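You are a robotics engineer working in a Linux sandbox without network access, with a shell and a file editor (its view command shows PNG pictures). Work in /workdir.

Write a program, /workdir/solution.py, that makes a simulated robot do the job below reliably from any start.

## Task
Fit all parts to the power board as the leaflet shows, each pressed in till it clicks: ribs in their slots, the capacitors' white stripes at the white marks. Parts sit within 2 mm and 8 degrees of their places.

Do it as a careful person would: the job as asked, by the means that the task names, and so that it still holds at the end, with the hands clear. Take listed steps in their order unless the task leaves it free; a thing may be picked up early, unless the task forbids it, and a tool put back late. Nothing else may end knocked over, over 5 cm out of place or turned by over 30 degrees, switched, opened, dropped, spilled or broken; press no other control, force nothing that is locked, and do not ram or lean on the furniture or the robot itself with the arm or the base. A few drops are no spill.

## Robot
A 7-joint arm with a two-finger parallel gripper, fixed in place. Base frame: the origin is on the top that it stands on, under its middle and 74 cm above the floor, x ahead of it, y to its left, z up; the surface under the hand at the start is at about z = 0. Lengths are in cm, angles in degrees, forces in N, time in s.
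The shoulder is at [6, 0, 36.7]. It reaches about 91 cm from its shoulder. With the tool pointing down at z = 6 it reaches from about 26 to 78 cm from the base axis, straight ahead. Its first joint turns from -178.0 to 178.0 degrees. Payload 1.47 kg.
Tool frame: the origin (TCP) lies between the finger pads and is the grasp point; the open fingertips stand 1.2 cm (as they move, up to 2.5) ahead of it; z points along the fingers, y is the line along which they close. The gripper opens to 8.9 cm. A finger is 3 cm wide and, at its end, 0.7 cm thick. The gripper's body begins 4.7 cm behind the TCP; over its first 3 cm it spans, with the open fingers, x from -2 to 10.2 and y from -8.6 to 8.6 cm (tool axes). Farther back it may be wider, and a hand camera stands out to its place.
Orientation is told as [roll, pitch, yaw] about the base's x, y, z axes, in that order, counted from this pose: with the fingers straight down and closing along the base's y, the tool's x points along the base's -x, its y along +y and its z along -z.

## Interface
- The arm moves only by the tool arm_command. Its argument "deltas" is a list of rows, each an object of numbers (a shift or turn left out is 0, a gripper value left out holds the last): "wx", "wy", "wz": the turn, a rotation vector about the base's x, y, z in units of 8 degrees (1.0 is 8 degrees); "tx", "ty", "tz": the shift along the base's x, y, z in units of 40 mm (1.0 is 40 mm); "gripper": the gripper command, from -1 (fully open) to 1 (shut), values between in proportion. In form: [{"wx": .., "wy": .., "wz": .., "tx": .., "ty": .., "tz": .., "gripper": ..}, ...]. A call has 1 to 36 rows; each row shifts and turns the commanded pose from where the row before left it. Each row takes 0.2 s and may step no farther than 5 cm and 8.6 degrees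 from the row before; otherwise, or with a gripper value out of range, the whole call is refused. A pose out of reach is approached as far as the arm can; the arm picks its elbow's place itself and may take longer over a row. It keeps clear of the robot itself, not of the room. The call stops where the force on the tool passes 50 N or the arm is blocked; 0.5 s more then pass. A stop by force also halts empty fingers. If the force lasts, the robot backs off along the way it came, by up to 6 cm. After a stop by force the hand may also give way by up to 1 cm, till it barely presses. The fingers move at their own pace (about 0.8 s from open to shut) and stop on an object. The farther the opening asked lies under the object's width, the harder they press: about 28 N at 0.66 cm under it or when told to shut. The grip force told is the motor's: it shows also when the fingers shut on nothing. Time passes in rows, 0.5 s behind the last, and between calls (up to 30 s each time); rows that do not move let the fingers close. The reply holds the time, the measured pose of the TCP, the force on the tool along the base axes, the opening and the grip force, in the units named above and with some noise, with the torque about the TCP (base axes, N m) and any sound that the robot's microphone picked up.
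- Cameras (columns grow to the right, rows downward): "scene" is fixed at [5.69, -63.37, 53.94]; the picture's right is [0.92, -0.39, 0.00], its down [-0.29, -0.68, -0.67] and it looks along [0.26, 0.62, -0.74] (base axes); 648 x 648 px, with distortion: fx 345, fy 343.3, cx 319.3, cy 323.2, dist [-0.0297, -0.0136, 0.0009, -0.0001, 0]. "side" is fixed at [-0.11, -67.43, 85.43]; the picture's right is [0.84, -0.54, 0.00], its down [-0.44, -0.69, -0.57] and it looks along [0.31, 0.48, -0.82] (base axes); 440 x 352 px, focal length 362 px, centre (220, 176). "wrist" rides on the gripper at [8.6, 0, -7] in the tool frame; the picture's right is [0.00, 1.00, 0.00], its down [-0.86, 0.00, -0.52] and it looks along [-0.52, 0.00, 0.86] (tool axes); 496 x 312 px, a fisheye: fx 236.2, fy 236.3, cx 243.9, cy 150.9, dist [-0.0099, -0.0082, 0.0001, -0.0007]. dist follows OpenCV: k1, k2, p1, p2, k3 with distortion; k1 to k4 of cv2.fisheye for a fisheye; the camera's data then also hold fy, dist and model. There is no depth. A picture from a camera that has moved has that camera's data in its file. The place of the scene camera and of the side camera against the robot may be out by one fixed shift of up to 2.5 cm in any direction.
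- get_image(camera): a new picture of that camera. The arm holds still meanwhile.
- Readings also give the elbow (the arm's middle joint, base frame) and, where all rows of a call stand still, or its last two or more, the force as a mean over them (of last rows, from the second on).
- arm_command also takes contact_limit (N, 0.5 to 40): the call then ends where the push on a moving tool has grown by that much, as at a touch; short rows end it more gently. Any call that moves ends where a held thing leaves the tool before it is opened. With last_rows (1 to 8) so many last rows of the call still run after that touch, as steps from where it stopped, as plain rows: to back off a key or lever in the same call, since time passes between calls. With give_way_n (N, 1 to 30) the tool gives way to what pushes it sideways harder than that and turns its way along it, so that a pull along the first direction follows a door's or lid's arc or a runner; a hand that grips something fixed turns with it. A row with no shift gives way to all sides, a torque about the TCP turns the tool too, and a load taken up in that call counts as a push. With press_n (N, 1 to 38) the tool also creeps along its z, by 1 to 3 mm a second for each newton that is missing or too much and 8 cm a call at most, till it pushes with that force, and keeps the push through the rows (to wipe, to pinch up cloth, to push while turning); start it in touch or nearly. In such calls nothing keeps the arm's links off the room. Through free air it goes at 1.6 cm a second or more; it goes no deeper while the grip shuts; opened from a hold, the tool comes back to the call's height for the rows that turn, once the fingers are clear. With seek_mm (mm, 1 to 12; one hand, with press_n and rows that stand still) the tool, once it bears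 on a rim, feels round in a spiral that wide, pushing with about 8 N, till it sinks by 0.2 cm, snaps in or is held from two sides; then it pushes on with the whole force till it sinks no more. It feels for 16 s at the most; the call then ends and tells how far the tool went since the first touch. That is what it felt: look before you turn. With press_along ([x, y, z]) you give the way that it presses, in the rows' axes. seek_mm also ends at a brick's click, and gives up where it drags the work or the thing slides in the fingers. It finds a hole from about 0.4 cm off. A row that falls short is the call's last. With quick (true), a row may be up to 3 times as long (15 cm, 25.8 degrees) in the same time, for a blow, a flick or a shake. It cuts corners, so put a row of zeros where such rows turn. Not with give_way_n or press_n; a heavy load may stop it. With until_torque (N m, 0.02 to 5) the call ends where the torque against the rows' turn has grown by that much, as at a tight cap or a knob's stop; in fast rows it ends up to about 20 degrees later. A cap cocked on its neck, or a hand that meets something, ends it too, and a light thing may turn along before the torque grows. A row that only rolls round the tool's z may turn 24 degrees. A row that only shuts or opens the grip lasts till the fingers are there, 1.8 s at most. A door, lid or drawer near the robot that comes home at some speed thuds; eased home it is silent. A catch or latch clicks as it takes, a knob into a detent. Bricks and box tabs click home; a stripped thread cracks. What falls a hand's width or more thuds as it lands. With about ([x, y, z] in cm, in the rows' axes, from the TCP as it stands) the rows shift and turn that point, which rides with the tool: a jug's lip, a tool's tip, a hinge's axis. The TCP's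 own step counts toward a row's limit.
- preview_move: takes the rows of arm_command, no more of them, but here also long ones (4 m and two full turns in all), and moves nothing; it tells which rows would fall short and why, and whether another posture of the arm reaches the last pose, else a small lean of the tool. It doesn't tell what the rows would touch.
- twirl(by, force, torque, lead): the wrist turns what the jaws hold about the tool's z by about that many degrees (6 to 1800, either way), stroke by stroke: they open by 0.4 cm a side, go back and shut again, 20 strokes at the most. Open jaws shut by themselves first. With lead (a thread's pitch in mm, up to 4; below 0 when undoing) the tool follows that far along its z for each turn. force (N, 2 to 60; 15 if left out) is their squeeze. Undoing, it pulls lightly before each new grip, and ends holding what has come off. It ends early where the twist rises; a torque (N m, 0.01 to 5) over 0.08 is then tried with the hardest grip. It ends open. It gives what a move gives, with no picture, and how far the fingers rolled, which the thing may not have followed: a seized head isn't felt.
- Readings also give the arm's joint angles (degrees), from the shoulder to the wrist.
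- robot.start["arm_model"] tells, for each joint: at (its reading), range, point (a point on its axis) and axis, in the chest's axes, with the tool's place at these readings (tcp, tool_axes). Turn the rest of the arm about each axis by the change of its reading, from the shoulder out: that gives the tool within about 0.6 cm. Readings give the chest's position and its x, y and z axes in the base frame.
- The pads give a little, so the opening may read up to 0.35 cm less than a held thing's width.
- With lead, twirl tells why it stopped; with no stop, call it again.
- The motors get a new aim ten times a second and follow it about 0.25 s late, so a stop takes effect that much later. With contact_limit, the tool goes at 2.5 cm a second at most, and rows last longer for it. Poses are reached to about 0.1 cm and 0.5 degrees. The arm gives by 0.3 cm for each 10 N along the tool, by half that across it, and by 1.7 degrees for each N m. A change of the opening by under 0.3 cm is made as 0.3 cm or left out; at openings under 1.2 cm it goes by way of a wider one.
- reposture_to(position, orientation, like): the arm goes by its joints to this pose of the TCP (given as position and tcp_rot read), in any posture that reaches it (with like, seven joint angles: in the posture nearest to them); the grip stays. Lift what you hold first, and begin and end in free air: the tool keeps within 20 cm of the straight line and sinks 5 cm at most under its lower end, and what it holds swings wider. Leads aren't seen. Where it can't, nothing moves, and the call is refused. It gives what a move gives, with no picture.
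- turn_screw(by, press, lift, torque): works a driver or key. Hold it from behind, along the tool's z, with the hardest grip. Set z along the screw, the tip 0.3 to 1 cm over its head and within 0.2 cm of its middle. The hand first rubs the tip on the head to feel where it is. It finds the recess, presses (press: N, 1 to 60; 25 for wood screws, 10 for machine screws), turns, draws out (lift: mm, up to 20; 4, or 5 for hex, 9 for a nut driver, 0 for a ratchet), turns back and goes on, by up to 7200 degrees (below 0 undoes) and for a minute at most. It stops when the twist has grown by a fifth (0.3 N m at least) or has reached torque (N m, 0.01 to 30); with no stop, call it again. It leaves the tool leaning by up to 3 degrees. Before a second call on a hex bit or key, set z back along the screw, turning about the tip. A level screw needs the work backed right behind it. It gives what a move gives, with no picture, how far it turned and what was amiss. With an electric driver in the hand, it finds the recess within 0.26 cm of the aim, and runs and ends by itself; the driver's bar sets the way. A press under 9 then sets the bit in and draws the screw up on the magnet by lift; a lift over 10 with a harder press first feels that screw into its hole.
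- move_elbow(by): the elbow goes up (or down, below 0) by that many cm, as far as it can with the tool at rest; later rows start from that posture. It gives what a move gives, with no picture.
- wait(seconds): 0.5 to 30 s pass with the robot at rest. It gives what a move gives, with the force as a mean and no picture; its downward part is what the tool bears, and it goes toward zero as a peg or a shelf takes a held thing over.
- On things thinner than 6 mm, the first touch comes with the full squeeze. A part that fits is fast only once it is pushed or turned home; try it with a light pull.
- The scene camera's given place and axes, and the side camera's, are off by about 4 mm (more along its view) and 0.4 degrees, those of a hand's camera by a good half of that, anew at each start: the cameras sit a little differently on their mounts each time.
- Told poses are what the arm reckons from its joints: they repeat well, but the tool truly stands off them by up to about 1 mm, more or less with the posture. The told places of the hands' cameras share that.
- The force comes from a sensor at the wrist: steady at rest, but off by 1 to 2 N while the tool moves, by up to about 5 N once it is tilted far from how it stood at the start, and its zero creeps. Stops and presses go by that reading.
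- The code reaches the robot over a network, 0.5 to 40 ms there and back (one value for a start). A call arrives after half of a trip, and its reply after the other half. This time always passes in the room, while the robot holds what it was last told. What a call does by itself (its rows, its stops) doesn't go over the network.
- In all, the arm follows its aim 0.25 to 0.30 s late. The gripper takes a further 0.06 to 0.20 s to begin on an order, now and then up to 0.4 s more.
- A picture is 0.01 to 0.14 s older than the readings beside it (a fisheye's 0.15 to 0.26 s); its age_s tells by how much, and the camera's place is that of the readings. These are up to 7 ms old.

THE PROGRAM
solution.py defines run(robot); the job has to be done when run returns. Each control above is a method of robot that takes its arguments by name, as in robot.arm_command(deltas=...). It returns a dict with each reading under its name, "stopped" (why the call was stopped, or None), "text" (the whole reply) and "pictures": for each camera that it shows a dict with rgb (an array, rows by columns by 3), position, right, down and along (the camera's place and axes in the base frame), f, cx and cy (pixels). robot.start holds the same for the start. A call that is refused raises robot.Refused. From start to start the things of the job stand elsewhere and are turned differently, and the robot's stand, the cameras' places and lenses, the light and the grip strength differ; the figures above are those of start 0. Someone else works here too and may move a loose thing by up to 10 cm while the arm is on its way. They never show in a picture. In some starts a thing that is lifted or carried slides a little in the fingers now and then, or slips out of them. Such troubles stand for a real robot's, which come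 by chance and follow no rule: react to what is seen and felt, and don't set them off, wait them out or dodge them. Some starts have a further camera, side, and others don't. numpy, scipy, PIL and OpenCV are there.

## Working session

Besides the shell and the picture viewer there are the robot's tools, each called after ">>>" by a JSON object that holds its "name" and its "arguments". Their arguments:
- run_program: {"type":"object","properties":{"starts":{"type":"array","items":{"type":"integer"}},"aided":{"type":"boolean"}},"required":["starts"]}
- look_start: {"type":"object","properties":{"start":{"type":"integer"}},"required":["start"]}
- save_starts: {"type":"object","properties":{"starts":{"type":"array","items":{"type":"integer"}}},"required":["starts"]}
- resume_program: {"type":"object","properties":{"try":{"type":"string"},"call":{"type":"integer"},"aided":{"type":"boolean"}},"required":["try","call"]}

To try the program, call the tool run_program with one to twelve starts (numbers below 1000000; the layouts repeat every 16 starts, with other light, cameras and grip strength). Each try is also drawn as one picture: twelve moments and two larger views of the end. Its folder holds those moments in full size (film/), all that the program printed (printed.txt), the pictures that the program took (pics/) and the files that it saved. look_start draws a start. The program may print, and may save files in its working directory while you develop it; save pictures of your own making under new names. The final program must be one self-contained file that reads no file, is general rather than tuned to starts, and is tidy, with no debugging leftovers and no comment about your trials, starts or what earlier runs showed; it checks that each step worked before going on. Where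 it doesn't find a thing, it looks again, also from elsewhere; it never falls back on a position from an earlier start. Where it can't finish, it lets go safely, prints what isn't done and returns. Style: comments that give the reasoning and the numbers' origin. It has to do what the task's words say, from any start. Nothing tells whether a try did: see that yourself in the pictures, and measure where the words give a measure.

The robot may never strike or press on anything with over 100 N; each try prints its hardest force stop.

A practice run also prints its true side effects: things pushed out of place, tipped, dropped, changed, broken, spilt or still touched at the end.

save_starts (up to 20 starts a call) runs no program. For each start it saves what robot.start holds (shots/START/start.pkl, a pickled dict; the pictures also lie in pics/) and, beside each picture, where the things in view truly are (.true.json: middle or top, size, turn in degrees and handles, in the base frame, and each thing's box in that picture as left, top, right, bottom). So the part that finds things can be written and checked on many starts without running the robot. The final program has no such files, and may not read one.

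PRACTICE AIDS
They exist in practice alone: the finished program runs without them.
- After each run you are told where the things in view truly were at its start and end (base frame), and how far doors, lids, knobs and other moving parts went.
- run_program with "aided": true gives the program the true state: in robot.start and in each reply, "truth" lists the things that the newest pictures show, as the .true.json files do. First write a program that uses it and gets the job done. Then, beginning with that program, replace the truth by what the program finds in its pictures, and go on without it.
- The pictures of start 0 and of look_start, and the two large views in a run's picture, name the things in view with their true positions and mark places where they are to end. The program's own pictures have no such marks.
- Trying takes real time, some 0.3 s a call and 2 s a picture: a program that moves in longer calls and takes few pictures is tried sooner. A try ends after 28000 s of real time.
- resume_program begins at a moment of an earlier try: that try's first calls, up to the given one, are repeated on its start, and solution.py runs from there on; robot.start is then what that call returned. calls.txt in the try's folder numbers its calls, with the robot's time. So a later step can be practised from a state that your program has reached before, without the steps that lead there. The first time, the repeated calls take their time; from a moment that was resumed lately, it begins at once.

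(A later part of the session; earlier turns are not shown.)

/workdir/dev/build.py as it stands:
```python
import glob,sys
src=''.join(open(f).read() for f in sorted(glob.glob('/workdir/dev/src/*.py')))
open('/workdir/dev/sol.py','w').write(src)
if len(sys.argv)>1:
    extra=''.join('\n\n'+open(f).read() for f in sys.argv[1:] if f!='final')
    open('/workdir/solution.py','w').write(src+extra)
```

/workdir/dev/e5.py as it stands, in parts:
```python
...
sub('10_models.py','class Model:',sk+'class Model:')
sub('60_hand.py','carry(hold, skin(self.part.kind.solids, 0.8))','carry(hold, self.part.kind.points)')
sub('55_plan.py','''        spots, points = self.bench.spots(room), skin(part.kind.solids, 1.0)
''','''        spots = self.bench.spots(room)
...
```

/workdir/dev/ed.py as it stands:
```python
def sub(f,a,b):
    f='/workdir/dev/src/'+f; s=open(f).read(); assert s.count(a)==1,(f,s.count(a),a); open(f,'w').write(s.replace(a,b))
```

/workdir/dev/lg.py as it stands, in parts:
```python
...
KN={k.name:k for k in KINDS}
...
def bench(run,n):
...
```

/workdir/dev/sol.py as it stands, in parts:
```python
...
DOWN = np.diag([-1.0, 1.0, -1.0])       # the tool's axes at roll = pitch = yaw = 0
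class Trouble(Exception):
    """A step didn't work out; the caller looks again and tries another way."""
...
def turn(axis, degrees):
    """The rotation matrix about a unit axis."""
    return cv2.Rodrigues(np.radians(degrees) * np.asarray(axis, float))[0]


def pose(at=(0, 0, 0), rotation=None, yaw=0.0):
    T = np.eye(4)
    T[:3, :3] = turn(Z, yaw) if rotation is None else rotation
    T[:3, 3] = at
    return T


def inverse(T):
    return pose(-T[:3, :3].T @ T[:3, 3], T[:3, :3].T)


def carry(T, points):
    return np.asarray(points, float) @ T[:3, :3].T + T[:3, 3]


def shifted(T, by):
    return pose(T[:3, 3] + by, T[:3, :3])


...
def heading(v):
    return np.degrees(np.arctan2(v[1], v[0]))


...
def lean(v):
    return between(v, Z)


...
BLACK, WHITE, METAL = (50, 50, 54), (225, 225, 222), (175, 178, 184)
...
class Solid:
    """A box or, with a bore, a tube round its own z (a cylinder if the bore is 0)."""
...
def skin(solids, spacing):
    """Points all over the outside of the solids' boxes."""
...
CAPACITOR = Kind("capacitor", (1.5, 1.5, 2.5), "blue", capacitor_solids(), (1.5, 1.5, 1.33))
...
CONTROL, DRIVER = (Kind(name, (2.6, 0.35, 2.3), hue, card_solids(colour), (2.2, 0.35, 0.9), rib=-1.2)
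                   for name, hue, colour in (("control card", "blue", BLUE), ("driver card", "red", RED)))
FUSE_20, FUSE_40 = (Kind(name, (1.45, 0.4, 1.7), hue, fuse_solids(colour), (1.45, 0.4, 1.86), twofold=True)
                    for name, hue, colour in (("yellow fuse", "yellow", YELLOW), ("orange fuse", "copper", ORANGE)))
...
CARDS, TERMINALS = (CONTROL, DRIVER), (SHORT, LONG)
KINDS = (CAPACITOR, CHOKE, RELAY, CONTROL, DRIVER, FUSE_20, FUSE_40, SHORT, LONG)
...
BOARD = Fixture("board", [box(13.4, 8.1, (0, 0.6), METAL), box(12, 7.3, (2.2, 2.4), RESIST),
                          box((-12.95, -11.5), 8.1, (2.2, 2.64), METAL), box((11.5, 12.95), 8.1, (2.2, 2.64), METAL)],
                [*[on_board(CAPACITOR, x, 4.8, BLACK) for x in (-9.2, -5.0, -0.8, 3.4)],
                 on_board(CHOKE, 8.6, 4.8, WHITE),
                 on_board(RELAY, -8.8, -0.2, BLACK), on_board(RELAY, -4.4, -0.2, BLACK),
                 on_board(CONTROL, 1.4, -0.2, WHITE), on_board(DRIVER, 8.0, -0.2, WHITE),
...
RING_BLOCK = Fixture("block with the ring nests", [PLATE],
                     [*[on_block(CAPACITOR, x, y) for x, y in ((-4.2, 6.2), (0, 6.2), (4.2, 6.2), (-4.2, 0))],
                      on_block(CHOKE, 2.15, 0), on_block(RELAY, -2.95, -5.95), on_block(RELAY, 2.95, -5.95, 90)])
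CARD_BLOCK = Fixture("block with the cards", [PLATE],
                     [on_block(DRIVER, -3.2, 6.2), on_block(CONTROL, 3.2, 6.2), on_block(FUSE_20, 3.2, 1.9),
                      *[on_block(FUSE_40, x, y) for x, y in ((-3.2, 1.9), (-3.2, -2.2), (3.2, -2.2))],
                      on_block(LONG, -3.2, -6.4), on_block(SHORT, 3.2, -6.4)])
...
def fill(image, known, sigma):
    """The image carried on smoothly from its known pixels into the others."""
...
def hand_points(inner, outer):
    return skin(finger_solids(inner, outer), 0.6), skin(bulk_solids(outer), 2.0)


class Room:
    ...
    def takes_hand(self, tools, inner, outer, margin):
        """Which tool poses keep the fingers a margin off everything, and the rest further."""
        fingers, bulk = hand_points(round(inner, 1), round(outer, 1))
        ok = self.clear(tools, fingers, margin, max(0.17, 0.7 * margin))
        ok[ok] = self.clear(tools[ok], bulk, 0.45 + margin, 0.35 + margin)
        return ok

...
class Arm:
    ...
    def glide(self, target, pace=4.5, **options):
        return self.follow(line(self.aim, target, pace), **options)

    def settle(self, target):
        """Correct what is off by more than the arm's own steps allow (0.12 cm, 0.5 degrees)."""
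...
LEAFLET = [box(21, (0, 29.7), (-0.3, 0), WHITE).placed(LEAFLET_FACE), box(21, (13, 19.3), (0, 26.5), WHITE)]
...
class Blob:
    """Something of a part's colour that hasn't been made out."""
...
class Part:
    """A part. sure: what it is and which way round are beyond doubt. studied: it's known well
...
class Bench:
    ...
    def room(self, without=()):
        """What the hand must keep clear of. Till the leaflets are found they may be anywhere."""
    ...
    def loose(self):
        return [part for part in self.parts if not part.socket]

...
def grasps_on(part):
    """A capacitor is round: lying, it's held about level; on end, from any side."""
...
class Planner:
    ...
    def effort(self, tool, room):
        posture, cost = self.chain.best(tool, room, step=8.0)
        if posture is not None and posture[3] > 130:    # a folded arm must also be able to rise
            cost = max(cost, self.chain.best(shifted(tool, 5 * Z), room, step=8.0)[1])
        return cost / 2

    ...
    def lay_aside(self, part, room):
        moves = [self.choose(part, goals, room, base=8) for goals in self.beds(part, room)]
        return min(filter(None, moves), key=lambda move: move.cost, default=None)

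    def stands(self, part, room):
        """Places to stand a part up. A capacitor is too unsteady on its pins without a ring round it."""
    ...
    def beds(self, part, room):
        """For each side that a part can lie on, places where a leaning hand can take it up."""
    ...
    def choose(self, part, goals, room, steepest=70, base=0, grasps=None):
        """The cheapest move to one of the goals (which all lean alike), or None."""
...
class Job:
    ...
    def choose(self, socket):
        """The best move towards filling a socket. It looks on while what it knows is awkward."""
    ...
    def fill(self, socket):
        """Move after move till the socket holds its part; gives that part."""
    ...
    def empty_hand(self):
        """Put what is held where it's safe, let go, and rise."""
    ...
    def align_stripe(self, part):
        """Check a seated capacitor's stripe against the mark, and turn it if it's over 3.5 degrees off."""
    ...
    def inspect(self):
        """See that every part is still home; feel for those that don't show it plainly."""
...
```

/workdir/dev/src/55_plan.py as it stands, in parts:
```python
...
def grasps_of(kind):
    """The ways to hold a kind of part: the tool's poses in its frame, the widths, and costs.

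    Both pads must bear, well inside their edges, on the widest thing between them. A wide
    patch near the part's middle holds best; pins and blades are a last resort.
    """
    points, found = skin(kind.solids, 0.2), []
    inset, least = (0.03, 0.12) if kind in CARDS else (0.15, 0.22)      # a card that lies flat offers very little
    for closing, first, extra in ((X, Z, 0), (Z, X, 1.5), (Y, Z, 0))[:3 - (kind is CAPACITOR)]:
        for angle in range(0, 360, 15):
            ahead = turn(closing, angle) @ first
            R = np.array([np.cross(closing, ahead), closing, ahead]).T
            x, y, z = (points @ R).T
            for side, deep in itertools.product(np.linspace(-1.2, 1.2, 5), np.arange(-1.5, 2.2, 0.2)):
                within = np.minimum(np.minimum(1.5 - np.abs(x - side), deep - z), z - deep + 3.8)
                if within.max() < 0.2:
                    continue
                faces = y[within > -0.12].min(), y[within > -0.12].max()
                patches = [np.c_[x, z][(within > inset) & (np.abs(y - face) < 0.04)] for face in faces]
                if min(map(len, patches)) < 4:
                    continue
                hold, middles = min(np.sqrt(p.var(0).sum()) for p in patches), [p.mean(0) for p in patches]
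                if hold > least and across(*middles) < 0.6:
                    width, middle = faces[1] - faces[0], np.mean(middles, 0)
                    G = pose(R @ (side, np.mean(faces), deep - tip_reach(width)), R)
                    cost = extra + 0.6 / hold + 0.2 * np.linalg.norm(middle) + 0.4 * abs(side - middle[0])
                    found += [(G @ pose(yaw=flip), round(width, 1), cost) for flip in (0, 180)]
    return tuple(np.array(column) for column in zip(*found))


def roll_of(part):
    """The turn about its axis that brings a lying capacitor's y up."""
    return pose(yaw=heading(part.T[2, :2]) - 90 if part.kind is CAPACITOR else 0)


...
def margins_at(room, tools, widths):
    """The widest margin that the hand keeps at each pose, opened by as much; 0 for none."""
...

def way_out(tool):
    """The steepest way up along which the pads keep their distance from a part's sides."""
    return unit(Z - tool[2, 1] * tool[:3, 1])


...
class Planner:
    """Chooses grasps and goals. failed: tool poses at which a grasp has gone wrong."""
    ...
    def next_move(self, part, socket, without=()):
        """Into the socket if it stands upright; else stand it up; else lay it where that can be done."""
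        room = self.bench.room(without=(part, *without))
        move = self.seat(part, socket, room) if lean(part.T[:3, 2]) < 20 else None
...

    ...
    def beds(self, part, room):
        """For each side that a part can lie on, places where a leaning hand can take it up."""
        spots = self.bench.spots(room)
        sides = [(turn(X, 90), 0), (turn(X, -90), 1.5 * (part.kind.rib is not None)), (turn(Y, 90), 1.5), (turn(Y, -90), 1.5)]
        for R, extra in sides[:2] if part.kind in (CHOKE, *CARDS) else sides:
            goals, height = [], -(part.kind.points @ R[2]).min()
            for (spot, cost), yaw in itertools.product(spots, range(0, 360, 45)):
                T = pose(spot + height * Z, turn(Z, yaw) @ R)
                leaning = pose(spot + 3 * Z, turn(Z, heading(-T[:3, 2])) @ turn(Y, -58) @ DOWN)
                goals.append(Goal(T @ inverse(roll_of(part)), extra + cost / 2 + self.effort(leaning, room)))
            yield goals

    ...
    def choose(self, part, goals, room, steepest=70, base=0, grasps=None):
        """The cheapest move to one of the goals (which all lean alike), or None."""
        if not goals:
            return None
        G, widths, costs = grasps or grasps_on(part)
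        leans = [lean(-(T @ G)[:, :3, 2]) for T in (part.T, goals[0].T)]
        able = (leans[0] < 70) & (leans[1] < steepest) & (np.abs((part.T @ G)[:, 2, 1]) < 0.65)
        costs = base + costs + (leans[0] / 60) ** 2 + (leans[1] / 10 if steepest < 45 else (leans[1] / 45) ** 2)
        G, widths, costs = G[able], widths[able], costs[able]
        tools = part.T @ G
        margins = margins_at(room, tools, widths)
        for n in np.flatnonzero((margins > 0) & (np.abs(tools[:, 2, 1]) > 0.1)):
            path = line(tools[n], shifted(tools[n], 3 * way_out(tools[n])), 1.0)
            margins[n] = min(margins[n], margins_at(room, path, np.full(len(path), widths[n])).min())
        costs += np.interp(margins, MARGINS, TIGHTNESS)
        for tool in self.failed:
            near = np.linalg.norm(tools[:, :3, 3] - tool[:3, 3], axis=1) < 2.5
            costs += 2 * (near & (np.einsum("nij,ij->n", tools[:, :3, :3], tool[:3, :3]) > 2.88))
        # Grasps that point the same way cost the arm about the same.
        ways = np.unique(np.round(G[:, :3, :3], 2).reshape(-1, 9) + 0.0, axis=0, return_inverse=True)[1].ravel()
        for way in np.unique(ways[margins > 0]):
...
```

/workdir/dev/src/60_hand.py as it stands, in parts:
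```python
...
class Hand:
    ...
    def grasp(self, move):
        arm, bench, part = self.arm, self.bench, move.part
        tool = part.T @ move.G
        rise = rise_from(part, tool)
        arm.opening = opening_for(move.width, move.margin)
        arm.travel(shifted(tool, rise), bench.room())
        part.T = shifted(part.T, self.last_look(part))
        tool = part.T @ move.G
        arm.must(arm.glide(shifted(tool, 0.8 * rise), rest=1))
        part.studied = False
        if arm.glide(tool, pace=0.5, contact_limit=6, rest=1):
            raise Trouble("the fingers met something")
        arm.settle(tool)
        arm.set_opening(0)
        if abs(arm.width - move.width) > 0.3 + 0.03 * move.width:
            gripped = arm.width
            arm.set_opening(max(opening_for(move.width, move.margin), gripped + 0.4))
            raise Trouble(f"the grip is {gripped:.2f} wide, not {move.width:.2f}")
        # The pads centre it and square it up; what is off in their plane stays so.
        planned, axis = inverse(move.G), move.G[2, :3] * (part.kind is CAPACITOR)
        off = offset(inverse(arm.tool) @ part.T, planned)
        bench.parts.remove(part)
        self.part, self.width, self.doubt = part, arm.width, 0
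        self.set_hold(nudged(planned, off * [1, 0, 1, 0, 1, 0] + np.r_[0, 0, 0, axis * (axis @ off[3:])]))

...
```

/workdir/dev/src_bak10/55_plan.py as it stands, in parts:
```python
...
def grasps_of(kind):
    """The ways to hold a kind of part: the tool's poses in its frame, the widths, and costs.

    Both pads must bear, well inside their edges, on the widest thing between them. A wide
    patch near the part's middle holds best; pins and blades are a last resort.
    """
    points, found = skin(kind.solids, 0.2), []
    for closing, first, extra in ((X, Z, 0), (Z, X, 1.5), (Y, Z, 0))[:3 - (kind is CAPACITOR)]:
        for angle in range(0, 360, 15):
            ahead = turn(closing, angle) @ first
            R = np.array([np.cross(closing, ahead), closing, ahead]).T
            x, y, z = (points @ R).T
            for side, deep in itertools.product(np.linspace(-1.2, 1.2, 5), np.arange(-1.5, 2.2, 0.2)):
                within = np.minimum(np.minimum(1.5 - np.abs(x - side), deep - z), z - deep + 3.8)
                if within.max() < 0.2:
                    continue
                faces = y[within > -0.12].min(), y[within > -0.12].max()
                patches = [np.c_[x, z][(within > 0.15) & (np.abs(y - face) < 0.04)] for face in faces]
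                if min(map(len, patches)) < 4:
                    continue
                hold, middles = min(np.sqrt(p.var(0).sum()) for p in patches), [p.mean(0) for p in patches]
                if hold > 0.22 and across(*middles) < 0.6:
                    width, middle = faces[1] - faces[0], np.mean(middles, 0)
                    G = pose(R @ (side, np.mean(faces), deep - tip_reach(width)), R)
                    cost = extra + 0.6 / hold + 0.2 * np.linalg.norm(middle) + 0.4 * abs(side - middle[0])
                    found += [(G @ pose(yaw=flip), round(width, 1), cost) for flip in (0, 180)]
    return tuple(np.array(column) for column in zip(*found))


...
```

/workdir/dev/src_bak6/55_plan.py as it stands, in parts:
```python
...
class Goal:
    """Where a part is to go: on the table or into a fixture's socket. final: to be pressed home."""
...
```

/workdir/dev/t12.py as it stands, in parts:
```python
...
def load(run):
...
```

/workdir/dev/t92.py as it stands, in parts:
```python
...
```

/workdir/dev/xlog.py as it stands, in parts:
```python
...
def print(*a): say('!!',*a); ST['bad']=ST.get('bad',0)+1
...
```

```bash
cd /workdir/dev; cat >> xlog.py <<'EOF'
_fl=Job.fill
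def _fill2(s,so):
    try: return _fl(s,so)
    except Trouble as t:
        print('GIVEN UP',t); s.empty_hand(); return Part(FUSE_20,pose(),False)
Job.fill=_fill2
EOF
cat > xres.py <<'EOF'
import json
CFG=json.load(open('/workdir/dev/res.json'))
def _restore(self):
    b=self.bench; st=pickle.load(open('/workdir/runs/%s/log.pkl'%CFG['run'],'rb'))[CFG['n']][4]; KN={k.name:k for k in KINDS}
    b.eye.gain,b.eye.mount=st['gain'],st['mount']
    b.places={f:st['places'][f.name] for f in(BOARD,RING_BLOCK,CARD_BLOCK) if f.name in st['places']}
    b.leaflets=[Solid(T,s.half,s.colour) for T,s in zip(st['leaflets'],LEAFLET*2)]; b.wall=[Solid(st['wall'],(110,4,45),WHITE)]
    for name,T,sure,so in st['parts']:
        p=Part(KN[name],T,sure); p.socket=None if so is None else BOARD.sockets[so]; b.parts.append(p)
    for h,pl,s,real in st['blobs']:
        x=Blob(h,pl,s); x.real=real; b.blobs.append(x)
    b.bare,b.table,b.clutter=pickle.load(open('/workdir/runs/%s/table.pkl'%CFG['run'],'rb'))
    for socket in BOARD.sockets[CFG['from']:CFG['to']]:
        part=self.fill(socket)
        if part.kind is CAPACITOR: self.align_stripe(part)
    if CFG['to']==15: self.inspect()
Job.run=_restore
_run2=run
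def run(robot):
    robot.start.setdefault('arm_model',pickle.load(open('/workdir/shots/0/start.pkl','rb'))['arm_model']); _run2(robot)
EOF
echo '{"run":"017_start31","n":123,"from":7,"to":8}' > res.json; python3 build.py xlog.py xres.py
```

```text
(no output)
```

>>> {"name": "resume_program", "arguments": {"try": "017_start31", "call": 653, "aided": true}}

```text
start 31: the program ran to its end; ended at 1703 s after 444 calls; force stops 0; side effects: none; picture: runs/021_start31/film.png
truly, at the start (base frame, cm): capacitor middle [65.8, -52.0, 1.5], turned 67.0 degrees; capacitor middle [59.8, -39.0, 3.4], turned 125.0 degrees; capacitor middle [51.2, -38.6, 1.5], turned 0.0 degrees; capacitor middle [70.5, -28.7, 1.5], turned 169.0 degrees; ring choke middle [30.7, -20.0, 0.9], turned 38.0 degrees; relay middle [47.1, -10.9, 1.3], turned 22.0 degrees; relay middle [47.8, -21.4, 1.3], turned -127.0 degrees; control card middle [5.7, -38.8, 3.2], turned 171.0 degrees; driver card middle [12.0, -39.8, 3.2], turned 171.0 degrees; orange fuse middle [12.7, -35.4, 2.6], turned 171.0 degrees; orange fuse middle [7.0, -30.5, 2.6], turned 171.0 degrees; yellow fuse middle [6.4, -34.4, 2.6], turned 171.0 degrees; orange fuse middle [13.3, -31.4, 2.6], turned 171.0 degrees; short terminal block middle [15.0, -23.9, 1.5], turned 147.0 degrees; long terminal block middle [23.0, -44.1, 1.1], turned -179.0 degrees; kitting block middle [9.8, -32.9, 1.4], turned 171.0 degrees
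truly, at the end (base frame, cm): capacitor middle [32.6, -38.9, 4.9], turned -179.0 degrees; capacitor middle [45.2, -38.9, 4.9], turned 178.0 degrees; capacitor middle [36.8, -38.9, 5.0], turned -179.0 degrees; capacitor middle [41.0, -38.9, 4.9], turned 179.0 degrees; ring choke middle [27.4, -38.9, 4.8], turned -180.0 degrees; relay middle [44.8, -34.0, 4.3], turned 180.0 degrees; relay middle [40.4, -34.0, 4.3], turned -180.0 degrees; control card middle [56.6, -15.1, 0.3], turned -45.0 degrees; driver card middle [12.0, -39.8, 3.2], turned 171.0 degrees; orange fuse middle [12.7, -35.4, 2.6], turned 171.0 degrees; orange fuse middle [7.0, -30.5, 2.6], turned 171.0 degrees; yellow fuse middle [6.4, -34.4, 2.6], turned 171.0 degrees; orange fuse middle [13.3, -31.4, 2.6], turned 171.0 degrees; short terminal block middle [15.0, -23.9, 1.5], turned 147.0 degrees; long terminal block middle [23.0, -44.1, 1.1], turned -179.0 degrees; kitting block middle [59.8, -32.8, 1.3], turned -180.0 degrees
END fitted 7 troubles 3 sim 1703 real 446
```

```bash
cd /workdir; cut -c1-170 runs/021_start31/log.txt | head -60
```

```text
1014 SOCKET 7 control card real 0
1025 EXAMINE [54. -3.  1.] #0-2 contr ERR[ 0.01 -0.03 -0.06] tilt 91/94 yaw -0 []
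1025 TAKE control card at [55. -3.  0.] cost 13.7 w 4.6 mg 0.25 lean 3->0 table[54. -3.] lying
1034   hover #3 moved [-0.02 -0.01  0.  ] ERR[-0.01 -0.04 -0.06] tilt 91/94 yaw -0
1039   took w 4.51 grip 26
1042   hold #4 sh 0.32 e 0.57 aside 0.02 tip 0 gain 1.00 d [0. 0. 0.] ERR[-0.02  0.04 -0.11] tilt 90/93 yaw -0 
1046   touch f [-0.  0.  1.] off [ 0.03 -0.01 -0.15] 
1046   let go at [54.53 -3.01  0.4 ] f [-0. -0.  0.]
1061 EXAMINE [54. -3.  1.] #5-7 contr ERR[ 0.04 -0.02 -0.06] tilt 91/94 yaw 1 []
1061 TAKE control card at [55. -3.  0.] cost 13.7 w 4.6 mg 0.25 lean 3->0 table[54. -3.] lying
1070   hover #8 moved [-0.05 -0.03  0.  ] ERR[-0.   -0.05 -0.06] tilt 91/94 yaw 1
1075   took w 4.59 grip 28
1078   hold #9 sh 0.31 e 0.56 aside 0.04 tip 1 gain 1.00 d [0. 0. 0.] ERR[ 0.02  0.02 -0.06] tilt 90/93 yaw 0 
1082   touch f [-0.  0.  1.] off [ 0.02 -0.03 -0.14] 
1082   let go at [54.52 -3.03  0.41] f [-0. -0.  0.]
1096 EXAMINE [54. -3.  1.] #10-12 contr ERR[ 0.06 -0.01 -0.05] tilt 91/94 yaw 0 []
1096 TAKE control card at [55. -3.  0.] cost 13.7 w 4.6 mg 0.25 lean 3->0 table[54. -3.] lying
1105   hover #13 moved [-0.04 -0.05  0.  ] ERR[ 0.03 -0.06 -0.05] tilt 91/94 yaw 0
1109   took w 4.59 grip 28
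1113   hold #14 sh 0.31 e 0.58 aside 0.07 tip 1 gain 1.00 d [0. 0. 0.] ERR[-0.02  0.   -0.04] tilt 90/93 yaw -0 
1116   touch f [-1. -0.  1.] off [ 0.01  0.01 -0.13] 
1116   let go at [54.51 -2.99  0.42] f [-1. -1.  0.]
1130 EXAMINE [54. -3.  1.] #15-17 contr ERR[ 0.01  0.02 -0.05] tilt 91/94 yaw 0 []
1130 TAKE control card at [55. -3.  0.] cost 13.7 w 4.6 mg 0.25 lean 3->0 table[54. -3.] lying
1139   hover #18 moved [-0.02 -0.03  0.  ] ERR[-0.   -0.01 -0.05] tilt 91/94 yaw 0
1144   took w 4.59 grip 28
1147   hold #19 sh 0.29 e 0.59 aside 0.01 tip 0 gain 1.00 d [0. 0. 0.] ERR[ 0.01  0.   -0.12] tilt 90/92 yaw 0 
1151   touch f [0. 0. 0.] off [ 0.03 -0.06 -0.11] 
1151   let go at [54.53 -3.06  0.44] f [-0. -0.  0.]
1165 EXAMINE [54. -3.  1.] #20-22 contr ERR[ 0.05  0.03 -0.08] tilt 90/94 yaw 0 []
1165 TAKE control card at [55. -3.  0.] cost 13.7 w 4.6 mg 0.25 lean 3->0 table[54. -3.] lying
1174   hover #23 moved [-0.03 -0.01  0.  ] ERR[ 0.02  0.01 -0.08] tilt 90/94 yaw 0
1178   took w 4.59 grip 27
1181   hold #24 sh 0.29 e 0.59 aside 0.06 tip 1 gain 1.00 d [0. 0. 0.] ERR[-0.02 -0.05 -0.11] tilt 90/93 yaw -0 
1185   touch f [-0.  0.  1.] off [ 0.01 -0.04 -0.17] 
1185   let go at [54.51 -3.04  0.38] f [-0. -0.  0.]
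1199 EXAMINE [54. -3.  1.] #25-27 contr ERR[ 0.01 -0.05 -0.06] tilt 91/94 yaw -0 []
1199 TAKE control card at [55. -3.  0.] cost 13.7 w 4.6 mg 0.25 lean 3->0 table[54. -3.] lying
1207   hover #28 moved [-0.05 -0.03  0.  ] ERR[-0.05 -0.07 -0.06] tilt 91/94 yaw -0
1212   took w 4.59 grip 27
1215   hold #29 sh 0.29 e 0.59 aside 0.09 tip 1 gain 1.00 d [0. 0. 0.] ERR[-0.03 -0.04 -0.03] tilt 90/93 yaw 0 
1219   touch f [ 0. -0.  1.] off [-0.01  0.08 -0.11] 
1219   let go at [54.49 -2.92  0.44] f [ 0. -0.  0.]
1233 EXAMINE [54. -3.  1.] #30-32 contr ERR[ 0.03 -0.02 -0.03] tilt 90/94 yaw -0 []
1233 TAKE control card at [55. -3.  0.] cost 13.5 w 4.6 mg 0.25 lean 3->0 table[54. -3.] lying
1241   hover #33 moved [-0.03 -0.02  0.  ] ERR[ 0.   -0.04 -0.03] tilt 90/94 yaw -0
1246   took w 4.56 grip 28
1249   hold #34 sh 0.28 e 0.59 aside 0.05 tip 0 gain 1.00 d [0. 0. 0.] ERR[ 0.02 -0.   -0.03] tilt 90/93 yaw -0 
1253   touch f [ 0. -0.  1.] off [-0.   -0.02 -0.1 ] 
1253   let go at [54.5  -3.02  0.45] f [-0. -0.  0.]
1267 EXAMINE [54. -3.  1.] #35-37 contr ERR[ 0.1  -0.03 -0.04] tilt 91/94 yaw 0 []
1267 TAKE control card at [54. -3.  0.] cost 13.5 w 4.6 mg 0.25 lean 3->0 table[54. -3.] lying
1276   hover #38 moved [-0.02 -0.04  0.  ] ERR[ 0.08 -0.08 -0.04] tilt 91/94 yaw 0
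1280   took w 4.59 grip 28
1284   hold #39 sh 0.26 e 0.61 aside 0.04 tip 1 gain 1.00 d [0. 0. 0.] ERR[ 0.02 -0.03 -0.11] tilt 90/92 yaw -0 
1287   touch f [-0. -0.  1.] off [-0.01 -0.06 -0.14] 
1287   let go at [54.49 -3.06  0.41] f [-0. -0.  0.]
1301 EXAMINE [54. -3.  1.] #40-42 contr ERR[-0.01  0.05 -0.07] tilt 91/94 yaw 0 []
1301 TAKE control card at [54. -3.  0.] cost 15.3 w 4.4 mg 0.25 lean 15->15 table[54. -3.] lying
1309   hover #43 moved [-0.01 -0.07  0.  ] ERR[-0.02 -0.02 -0.07] tilt 91/94 yaw 0
```

```bash
cd /workdir/dev; cat > /tmp/e6.py <<'EOF'
from ed import sub
sub('55_plan.py','''        tools = part.T @ G
        margins = margins_at(room, tools, widths)
''','''        tools = part.T @ G
        tools[:, 2, 3] += 0.2 * lies_low(part)
        margins = margins_at(room, tools, widths)
''')
sub('55_plan.py','''def way_out(tool):''','''def lies_low(part):
    """A card that lies on the table is so thin that the fingertips may have to touch the table."""
    return part.kind in CARDS and part.T[2, 3] < 0.7


def way_out(tool):''')
sub('60_hand.py','''        if arm.glide(tool, pace=0.5, contact_limit=6, rest=1):
            raise Trouble("the fingers met something")
        arm.settle(tool)
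''','''        if not arm.glide(tool, pace=0.5, contact_limit=6 - 3 * lies_low(part), rest=1):
            arm.settle(tool)
        elif not lies_low(part) or arm.tool[2, 3] > tool[2, 3] + 0.3:
            raise Trouble("the fingers met something")
''')
EOF
PYTHONPATH=. python3 /tmp/e6.py; python3 build.py xlog.py xres.py; cat > t93.py <<'EOF'
from lg import *
for n in (3,8,13,23,33,43):
    b=bench('021_start31',n); P=Planner(b); p=[p for p in b.loose() if p.kind is CONTROL][0]; m=P.next_move(p,BOARD.sockets[7])
    T=p.T@m.G; print(p.T[2].round(2),'%.0f w%.1f mg %.2f lean %.0f->%.0f %s'%(m.cost,m.width,m.margin,lean(-T[:3,2]),lean(-(m.goal.T@m.G)[:3,2]),'F' if m.goal.final else 'U' if m.goal.T[2,2]>.9 else 'L'),carry(T,hand_points(m.width,m.width)[0])[:,2].min().round(2))
EOF
python3 t93.py
```

```text
[-0.06 -1.   -0.01  0.34] 12 w5.1 mg 0.25 lean 3->0 L 0.03
[-0.06 -1.   -0.01  0.34] 12 w5.1 mg 0.25 lean 3->0 L 0.01
[-0.06 -1.   -0.01  0.35] 12 w5.1 mg 0.25 lean 3->0 L 0.03
[-0.06 -1.   -0.01  0.32] 12 w5.1 mg 0.25 lean 3->0 L 0.02
[-0.06 -1.   -0.01  0.37] 12 w5.1 mg 0.25 lean 3->0 L 0.06
[-0.06 -1.   -0.01  0.33] 12 w5.1 mg 0.25 lean 3->0 L 0.01
```

```bash
cd /workdir/dev; cat > t93.py <<'EOF'
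from lg import *
for n in (3,):
    b=bench('021_start31',n); P=Planner(b); p=[p for p in b.loose() if p.kind is CONTROL][0]; room=b.room(without=[p]); print(p.T.round(2))
    m=P.choose(p,P.stands(p,room),room,base=4); print(m and (m.cost,m.width,m.margin,lean(-(p.T@m.G)[:3,2])))
    m=P.lay_aside(p,room); print(m.cost,m.goal.T.round(2))
    G,w,c=grasps_on(p); tools=p.T@G; low=np.array([carry(T,hand_points(x,x)[0])[:,2].min() for T,x in zip(tools,w)])
    up=pose((50,0,2.3))@G; low2=np.array([carry(T,hand_points(x,x)[0])[:,2].min() for T,x in zip(up,w)])
    ok=(low>-.03)&(lean(-tools[:,:3,2])<70)&(lean(-up[:,:3,2])<70)&(low2>.17)
    for k in np.flatnonzero(ok)[::2]: print(w[k],round(c[k],1),round(lean(-tools[k,:3,2])),round(low[k],2),round(low2[k],2),round(P.effort(tools[k],room),1),round(P.effort(tools[k]@pose(yaw=180),room),1))
EOF
python3 t93.py
```

```text
[[-1.    0.06 -0.02 54.5 ]
 [ 0.02  0.01 -1.   -3.04]
 [-0.06 -1.   -0.01  0.34]
 [ 0.    0.    0.    1.  ]]
None
12.098882254520014 [[-1.   -0.   -0.   54.5 ]
 [ 0.   -0.   -1.   -3.  ]
 [ 0.   -1.    0.    0.55]
 [ 0.    0.    0.    1.  ]]
```

```bash
cd /workdir/dev; cat > /tmp/e7.py <<'EOF'
from ed import sub
sub('55_plan.py','''        tools[:, 2, 3] += 0.2 * lies_low(part)
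''','')
sub('55_plan.py','''def lies_low(part):
    """A card that lies on the table is so thin that the fingertips may have to touch the table."""
    return part.kind in CARDS and part.T[2, 3] < 0.7


''','')
sub('60_hand.py','''        if not arm.glide(tool, pace=0.5, contact_limit=6 - 3 * lies_low(part), rest=1):
            arm.settle(tool)
        elif not lies_low(part) or arm.tool[2, 3] > tool[2, 3] + 0.3:
            raise Trouble("the fingers met something")
''','''        if arm.glide(tool, pace=0.5, contact_limit=6, rest=1):
            raise Trouble("the fingers met something")
        arm.settle(tool)
''')
sub('55_plan.py','''    inset, least = (0.03, 0.12) if kind in CARDS else (0.15, 0.22)      # a card that lies flat offers very little
''','')
sub('55_plan.py','''(within > inset) & (np.abs''','''(within > 0.15) & (np.abs''')
sub('55_plan.py','''if hold > least and''','''if hold > 0.22 and''')
sub('55_plan.py','''        """For each side that a part can lie on, places where a leaning hand can take it up."""
        spots = self.bench.spots(room)
''','''        """For each side that a part can lie on, places where a leaning hand can take it up.
        On the table a card is too thin for that, so it's laid on top of a ring nest."""
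        spots = self.bench.spots(room)
        if part.kind in CARDS and RING_BLOCK in self.bench.places:
            spots = [(carry(self.bench.places[RING_BLOCK] @ ring.floor, CAPACITOR.depth * Z), 0)
                     for ring in RING_BLOCK.sockets if ring.kind is CAPACITOR]
''')
sub('55_plan.py','''                leaning = pose(spot + 3 * Z, turn(Z, heading(-T[:3, 2])) @ turn(Y, -58) @ DOWN)
                goals.append(Goal(T @ inverse(roll_of(part)), extra + cost / 2 + self.effort(leaning, room)))
''','''                leaning = pose(T[:3, 3] + 1.7 * Z, turn(Z, heading(-T[:3, 2])) @ turn(Y, -58) @ DOWN)
                if not spot[2] or room.takes_hand(leaning[None], 5.1, 6, 0.25)[0]:
                    goals.append(Goal(T @ inverse(roll_of(part)), extra + cost / 2 + self.effort(leaning, room)))
''')
sub('55_plan.py','''            for (spot, cost), yaw in itertools.product(spots, range(0, 360, 45)):
''','''            for (spot, cost), yaw in itertools.product(spots, range(0, 360, 15 if part.kind in CARDS else 45)):
''')
EOF
PYTHONPATH=. python3 /tmp/e7.py; python3 build.py xlog.py xres.py; cat > t93.py <<'EOF'
from lg import *
for n in (3,):
    b=bench('021_start31',n); P=Planner(b); p=[p for p in b.loose() if p.kind is CONTROL][0]
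    for k in range(4):
        m=P.next_move(p,BOARD.sockets[7])
        T=p.T@m.G; print(p.T[2].round(2),'%.0f w%.1f mg %.2f lean %.0f->%.0f %s'%(m.cost,m.width,m.margin,lean(-T[:3,2]),lean(-(m.goal.T@m.G)[:3,2]),'F' if m.goal.final else 'U' if m.goal.T[2,2]>.9 else 'L'),m.goal.T[:3,3]); p.T=shifted(m.goal.T,-.2*Z*(m.goal.T[2,2]<.5))
        if m.goal.final: break
EOF
python3 t93.py
```

```text
Traceback (most recent call last):
  File "/workdir/dev/t93.py", line 6, in <module>
    T=p.T@m.G; print(p.T[2].round(2),'%.0f w%.1f mg %.2f lean %.0f->%.0f %s'%(m.cost,m.width,m.margin,lean(-T[:3,2]),lean(-(m.goal.T@m.G)[:3,2]),'F' if m.goal.final else 'U' if m.goal.T[2,2]>.9 else 'L'),m.goal.T[:3,3]); p.T=shifted(m.goal.T,-.2*Z*(m.goal.T[2,2]<.5))
          ^^^
AttributeError: 'NoneType' object has no attribute 'G'
```

```bash
cd /workdir/dev; cat > /tmp/e8.py <<'EOF'
from ed import sub
sub('55_plan.py','''    points, found = skin(kind.solids, 0.2), []
''','''    points, found = skin(kind.solids, 0.2), []
    inset = 0.03 if kind in CARDS else 0.15     # a card that lies flat has no more to offer
''')
sub('55_plan.py','''(within > 0.15) & (np.abs''','''(within > inset) & (np.abs''')
EOF
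PYTHONPATH=. python3 /tmp/e8.py; python3 build.py xlog.py xres.py; python3 t93.py; python3 t92.py | tail -8
```

```text
control card 0 0.41 NONE
control card 90 0.41 NONE
control card 180 0.41 NONE
control card 270 0.41 NONE
control card 0 0.41 NONE
control card 90 0.41 NONE
control card 180 0.41 NONE
control card 270 0.41 NONETraceback (most recent call last):
  File "/workdir/dev/t93.py", line 6, in <module>
    T=p.T@m.G; print(p.T[2].round(2),'%.0f w%.1f mg %.2f lean %.0f->%.0f %s'%(m.cost,m.width,m.margin,lean(-T[:3,2]),lean(-(m.goal.T@m.G)[:3,2]),'F' if m.goal.final else 'U' if m.goal.T[2,2]>.9 else 'L'),m.goal.T[:3,3]); p.T=shifted(m.goal.T,-.2*Z*(m.goal.T[2,2]<.5))
          ^^^
AttributeError: 'NoneType' object has no attribute 'G'
```

```bash
cd /workdir/dev; cat > t94.py <<'EOF'
from lg import *
b=bench('021_start31',3); P=Planner(b); p=[p for p in b.loose() if p.kind is CONTROL][0]; room=b.room(without=[p])
for goals in P.beds(p,room):
    print(len(goals),sorted(round(float(g.cost),1) for g in goals)[:8],goals and goals[0].T.round(2))
    m=P.choose(p,goals,room); print(m and m.cost)
G,w,c=grasps_on(p); tools=p.T@G; ok=(lean(-tools[:,:3,2])<70)&(np.abs(tools[:,2,1])<.65); m=margins_at(room,tools[ok],w[ok]); print(ok.sum(),(m>0).sum(),np.unique(w[ok][m>0]))
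EOF
python3 t94.py
```

```text
0 [] []
None
0 [] []
None
2442 6 [4.4 4.6]
```

```bash
cd /workdir/dev; cat > /tmp/e9.py <<'EOF'
from ed import sub
sub('55_plan.py','''turn(Z, heading(-T[:3, 2])) @ turn(Y, -58) @ DOWN)''','''turn(Z, heading(T[:3, 2])) @ turn(Y, 58) @ DOWN)''')
EOF
PYTHONPATH=. python3 /tmp/e9.py; python3 build.py xlog.py xres.py; python3 t93.py; python3 t92.py | tail -12;  python3 t88.py 0 1 10 14
```

```text
[-0.06 -1.   -0.01  0.34] 13 w4.6 mg 0.25 lean 3->0 L [ 64.056 -32.86    2.78 ]
[ 0.   -1.    0.    2.58] 8 w5.1 mg 0.40 lean 30->60 U [54.5 -3.   2.3]
[0.  0.  1.  2.3] 1 w0.2 mg 0.60 lean 0->0 F [ 34.626 -33.905   4.699]
orange fuse 0 0.4 10 w2.9 lean 60->30 U z1.7 (1s) | 1 w0.8 lean 0->0 F z4.1 (0s)
orange fuse 90 0.4 10 w2.9 lean 0->0 L z0.4 (0s) | 10 w2.9 lean 60->30 U z1.7 (0s) | 1 w0.8 lean 0->0 F z4.1 (0s)
orange fuse 180 0.4 10 w2.9 lean 60->30 U z1.7 (0s) | 1 w0.8 lean 0->0 F z4.1 (0s)
orange fuse 270 0.4 12 w2.9 lean 60->30 U z1.7 (0s) | 1 w0.8 lean 0->0 F z4.1 (0s)
control card 0 0.41 10 w5.1 lean 1->0 L z2.6 (1s) | 8 w5.1 lean 60->30 U z2.3 (0s) | 1 w0.2 lean 0->0 F z4.7 (0s)
control card 90 0.41 10 w5.1 lean 1->0 L z2.6 (0s) | 8 w5.1 lean 60->30 U z2.3 (0s) | 1 w0.2 lean 0->0 F z4.7 (0s)
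control card 180 0.41 10 w5.1 lean 1->0 L z2.6 (0s) | 8 w5.1 lean 60->30 U z2.3 (0s) | 1 w0.2 lean 0->0 F z4.7 (0s)
control card 270 0.41 10 w5.1 lean 1->0 L z2.6 (0s) | 8 w5.1 lean 60->30 U z2.3 (0s) | 1 w0.2 lean 0->0 F z4.7 (0s)
control card 0 0.41 12 w5.1 lean 7->0 L z2.8 (0s) | 8 w5.1 lean 60->30 U z2.3 (0s) | 1 w0.2 lean 0->0 F z4.7 (0s)
control card 90 0.41 12 w4.4 lean 8->15 L z2.8 (0s) | 8 w5.1 lean 45->45 U z2.3 (0s) | 1 w0.2 lean 0->0 F z4.7 (0s)
control card 180 0.41 12 w5.1 lean 7->0 L z2.8 (0s) | 9 w5.1 lean 60->30 U z2.3 (0s) | 1 w0.2 lean 0->0 F z4.7 (0s)
control card 270 0.41 12 w5.1 lean 7->0 L z2.8 (0s) | 9 w5.1 lean 60->30 U z2.3 (0s) | 1 w0.2 lean 0->0 F z4.7 (0s)
0 15 cap 2F | cap 9U | cap 9U | cap 10L | rin 11U | rel 11L | rel 13L | sho 13L | lon 12U 9s
1 15 cap 9U | cap 10L | cap 11U | cap 10L | rin 11U | rel 9U | rel 13L | sho 11U | lon 11L 5s
10 15 cap 13L | cap 10L | cap 14L | cap 15L | rin NONE[59. 21.] shove True | rel 8U | rel 8U | sho 11L | lon 14L 7s
14 15 cap 11L | cap 11U | cap 12L | cap 18L | rin 14L | rel 7U | rel 8U | sho 10U | lon 9U 4s
```

>>> {"name": "resume_program", "arguments": {"try": "017_start31", "call": 653, "aided": true}}

```text
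start 31: the program ran to its end; ended at 1124 s after 74 calls; force stops 0; side effects: none; picture: runs/022_start31/film.png
truly, at the start (base frame, cm): capacitor middle [65.8, -52.0, 1.5], turned 67.0 degrees; capacitor middle [59.8, -39.0, 3.4], turned 125.0 degrees; capacitor middle [51.2, -38.6, 1.5], turned 0.0 degrees; capacitor middle [70.5, -28.7, 1.5], turned 169.0 degrees; ring choke middle [30.7, -20.0, 0.9], turned 38.0 degrees; relay middle [47.1, -10.9, 1.3], turned 22.0 degrees; relay middle [47.8, -21.4, 1.3], turned -127.0 degrees; control card middle [5.7, -38.8, 3.2], turned 171.0 degrees; driver card middle [12.0, -39.8, 3.2], turned 171.0 degrees; orange fuse middle [12.7, -35.4, 2.6], turned 171.0 degrees; orange fuse middle [7.0, -30.5, 2.6], turned 171.0 degrees; yellow fuse middle [6.4, -34.4, 2.6], turned 171.0 degrees; orange fuse middle [13.3, -31.4, 2.6], turned 171.0 degrees; short terminal block middle [15.0, -23.9, 1.5], turned 147.0 degrees; long terminal block middle [23.0, -44.1, 1.1], turned -179.0 degrees; kitting block middle [9.8, -32.9, 1.4], turned 171.0 degrees
truly, at the end (base frame, cm): capacitor middle [32.6, -38.9, 4.9], turned -179.0 degrees; capacitor middle [45.2, -38.9, 4.9], turned 178.0 degrees; capacitor middle [36.8, -38.9, 5.0], turned -179.0 degrees; capacitor middle [41.0, -38.9, 4.9], turned 179.0 degrees; ring choke middle [27.4, -38.9, 4.8], turned -180.0 degrees; relay middle [44.8, -34.0, 4.3], turned 180.0 degrees; relay middle [40.4, -34.0, 4.3], turned -180.0 degrees; control card middle [34.6, -34.0, 4.8], turned -180.0 degrees; driver card middle [12.0, -39.8, 3.2], turned 171.0 degrees; orange fuse middle [12.7, -35.4, 2.6], turned 171.0 degrees; orange fuse middle [7.0,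 -30.5, 2.6], turned 171.0 degrees; yellow fuse middle [6.4, -34.4, 2.6], turned 171.0 degrees; orange fuse middle [13.3, -31.4, 2.6], turned 171.0 degrees; short terminal block middle [15.0, -23.9, 1.5], turned 147.0 degrees; long terminal block middle [23.0, -44.1, 1.1], turned -179.0 degrees; power board leaflet middle [37.0, -56.8, 13.3], turned -180.0 degrees
END fitted 8 troubles 0 sim 1124 real 74
```

```bash
cd /workdir; cut -c1-170 runs/022_start31/log.txt | head -50
```

```text
1014 SOCKET 7 control card real 0
1026 EXAMINE [54. -3.  1.] #0-2 contr ERR[ 0.01 -0.03 -0.05] tilt 91/94 yaw -0 []
1026 TAKE control card at [55. -3.  0.] cost 13.3 w 4.6 mg 0.25 lean 3->0 table[ 64. -33.] lying
1034   hover #3 moved [-0.01 -0.02  0.  ] ERR[ 0.   -0.05 -0.05] tilt 91/94 yaw -0
1039   took w 4.56 grip 27
1045   hold #4 sh 0.43 e 0.59 aside 0.07 tip 4 gain 1.01 d [0. 0. 0.] ERR[ 0.06  0.02 -0.02] tilt 90/93 yaw 0 
1048   touch f [-0.  0.  1.] off [ 0.01 -0.02 -0.07] 
1048   let go at [ 64.06 -32.88   2.71] f [-0. -0.  0.]
1063 EXAMINE [ 64. -33.   3.] #5-7 contr ERR[0.08 0.01 0.01] tilt 93/96 yaw -0 []
1063 TAKE control card at [ 64. -33.   3.] cost 8.8 w 5.1 mg 0.25 lean 49->45 table[54. -3.] up
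1071   hover #8 moved [-0.04 -0.04 -0.  ] ERR[ 0.04 -0.02  0.01] tilt 93/96 yaw -0
1076   took w 5.21 grip 28
1085   hold #9 sh 0.16 e 0.89 aside 0.06 tip 0 gain 1.00 d [0. 0. 0.] ERR[-0.04 -0.01  0.  ] tilt 0/2 yaw -1 
1088   touch f [-0. -0.  0.] off [ 0.03 -0.02  0.08] 
1088   let go at [54.53 -3.02  2.38] f [-1. -0. -0.]
1091 TAKE control card at [54. -3.  2.] cost 1.3 w 0.2 mg 0.60 lean 0->0 board FINAL
1096   hover #10 moved [ 0.13 -0.09 -0.  ] ERR[ 0.08 -0.01  0.  ] tilt 0/0 yaw -1
1100   took w 0.19 grip 24
1108   hold #11 sh 0.41 e 0.77 aside 0.56 tip 5 gain 0.90 d [0. 0. 0.] ERR[-0.01  0.04 -0.05] tilt 0/0 yaw 0 
1108   socket d [0.04 0.05] e 0.70
1112   touch f [-2. -0.  0.] off [-0.11 -0.03  0.83] 
1114   press f [-2.  1.  9.] off [-0.12 -0.02  0.14] 
1117     heard: snap
1118   bear  8@0.20 2@0.20 side N 3 drift 0.03 rot 0.3
1118   let go at [ 34.53 -33.87   4.75] f [ 2. -1.  2.]
1124 !! Not fitted: driver card, yellow fuse, orange fuse, orange fuse, orange fuse, short terminal block, long terminal block
1124 END fitted 8 troubles 0 sim 1124 real 74
```

```bash
cd /workdir/dev; python3 build.py xlog.py; cp -r src src_bak11
```

```text
(no output)
```

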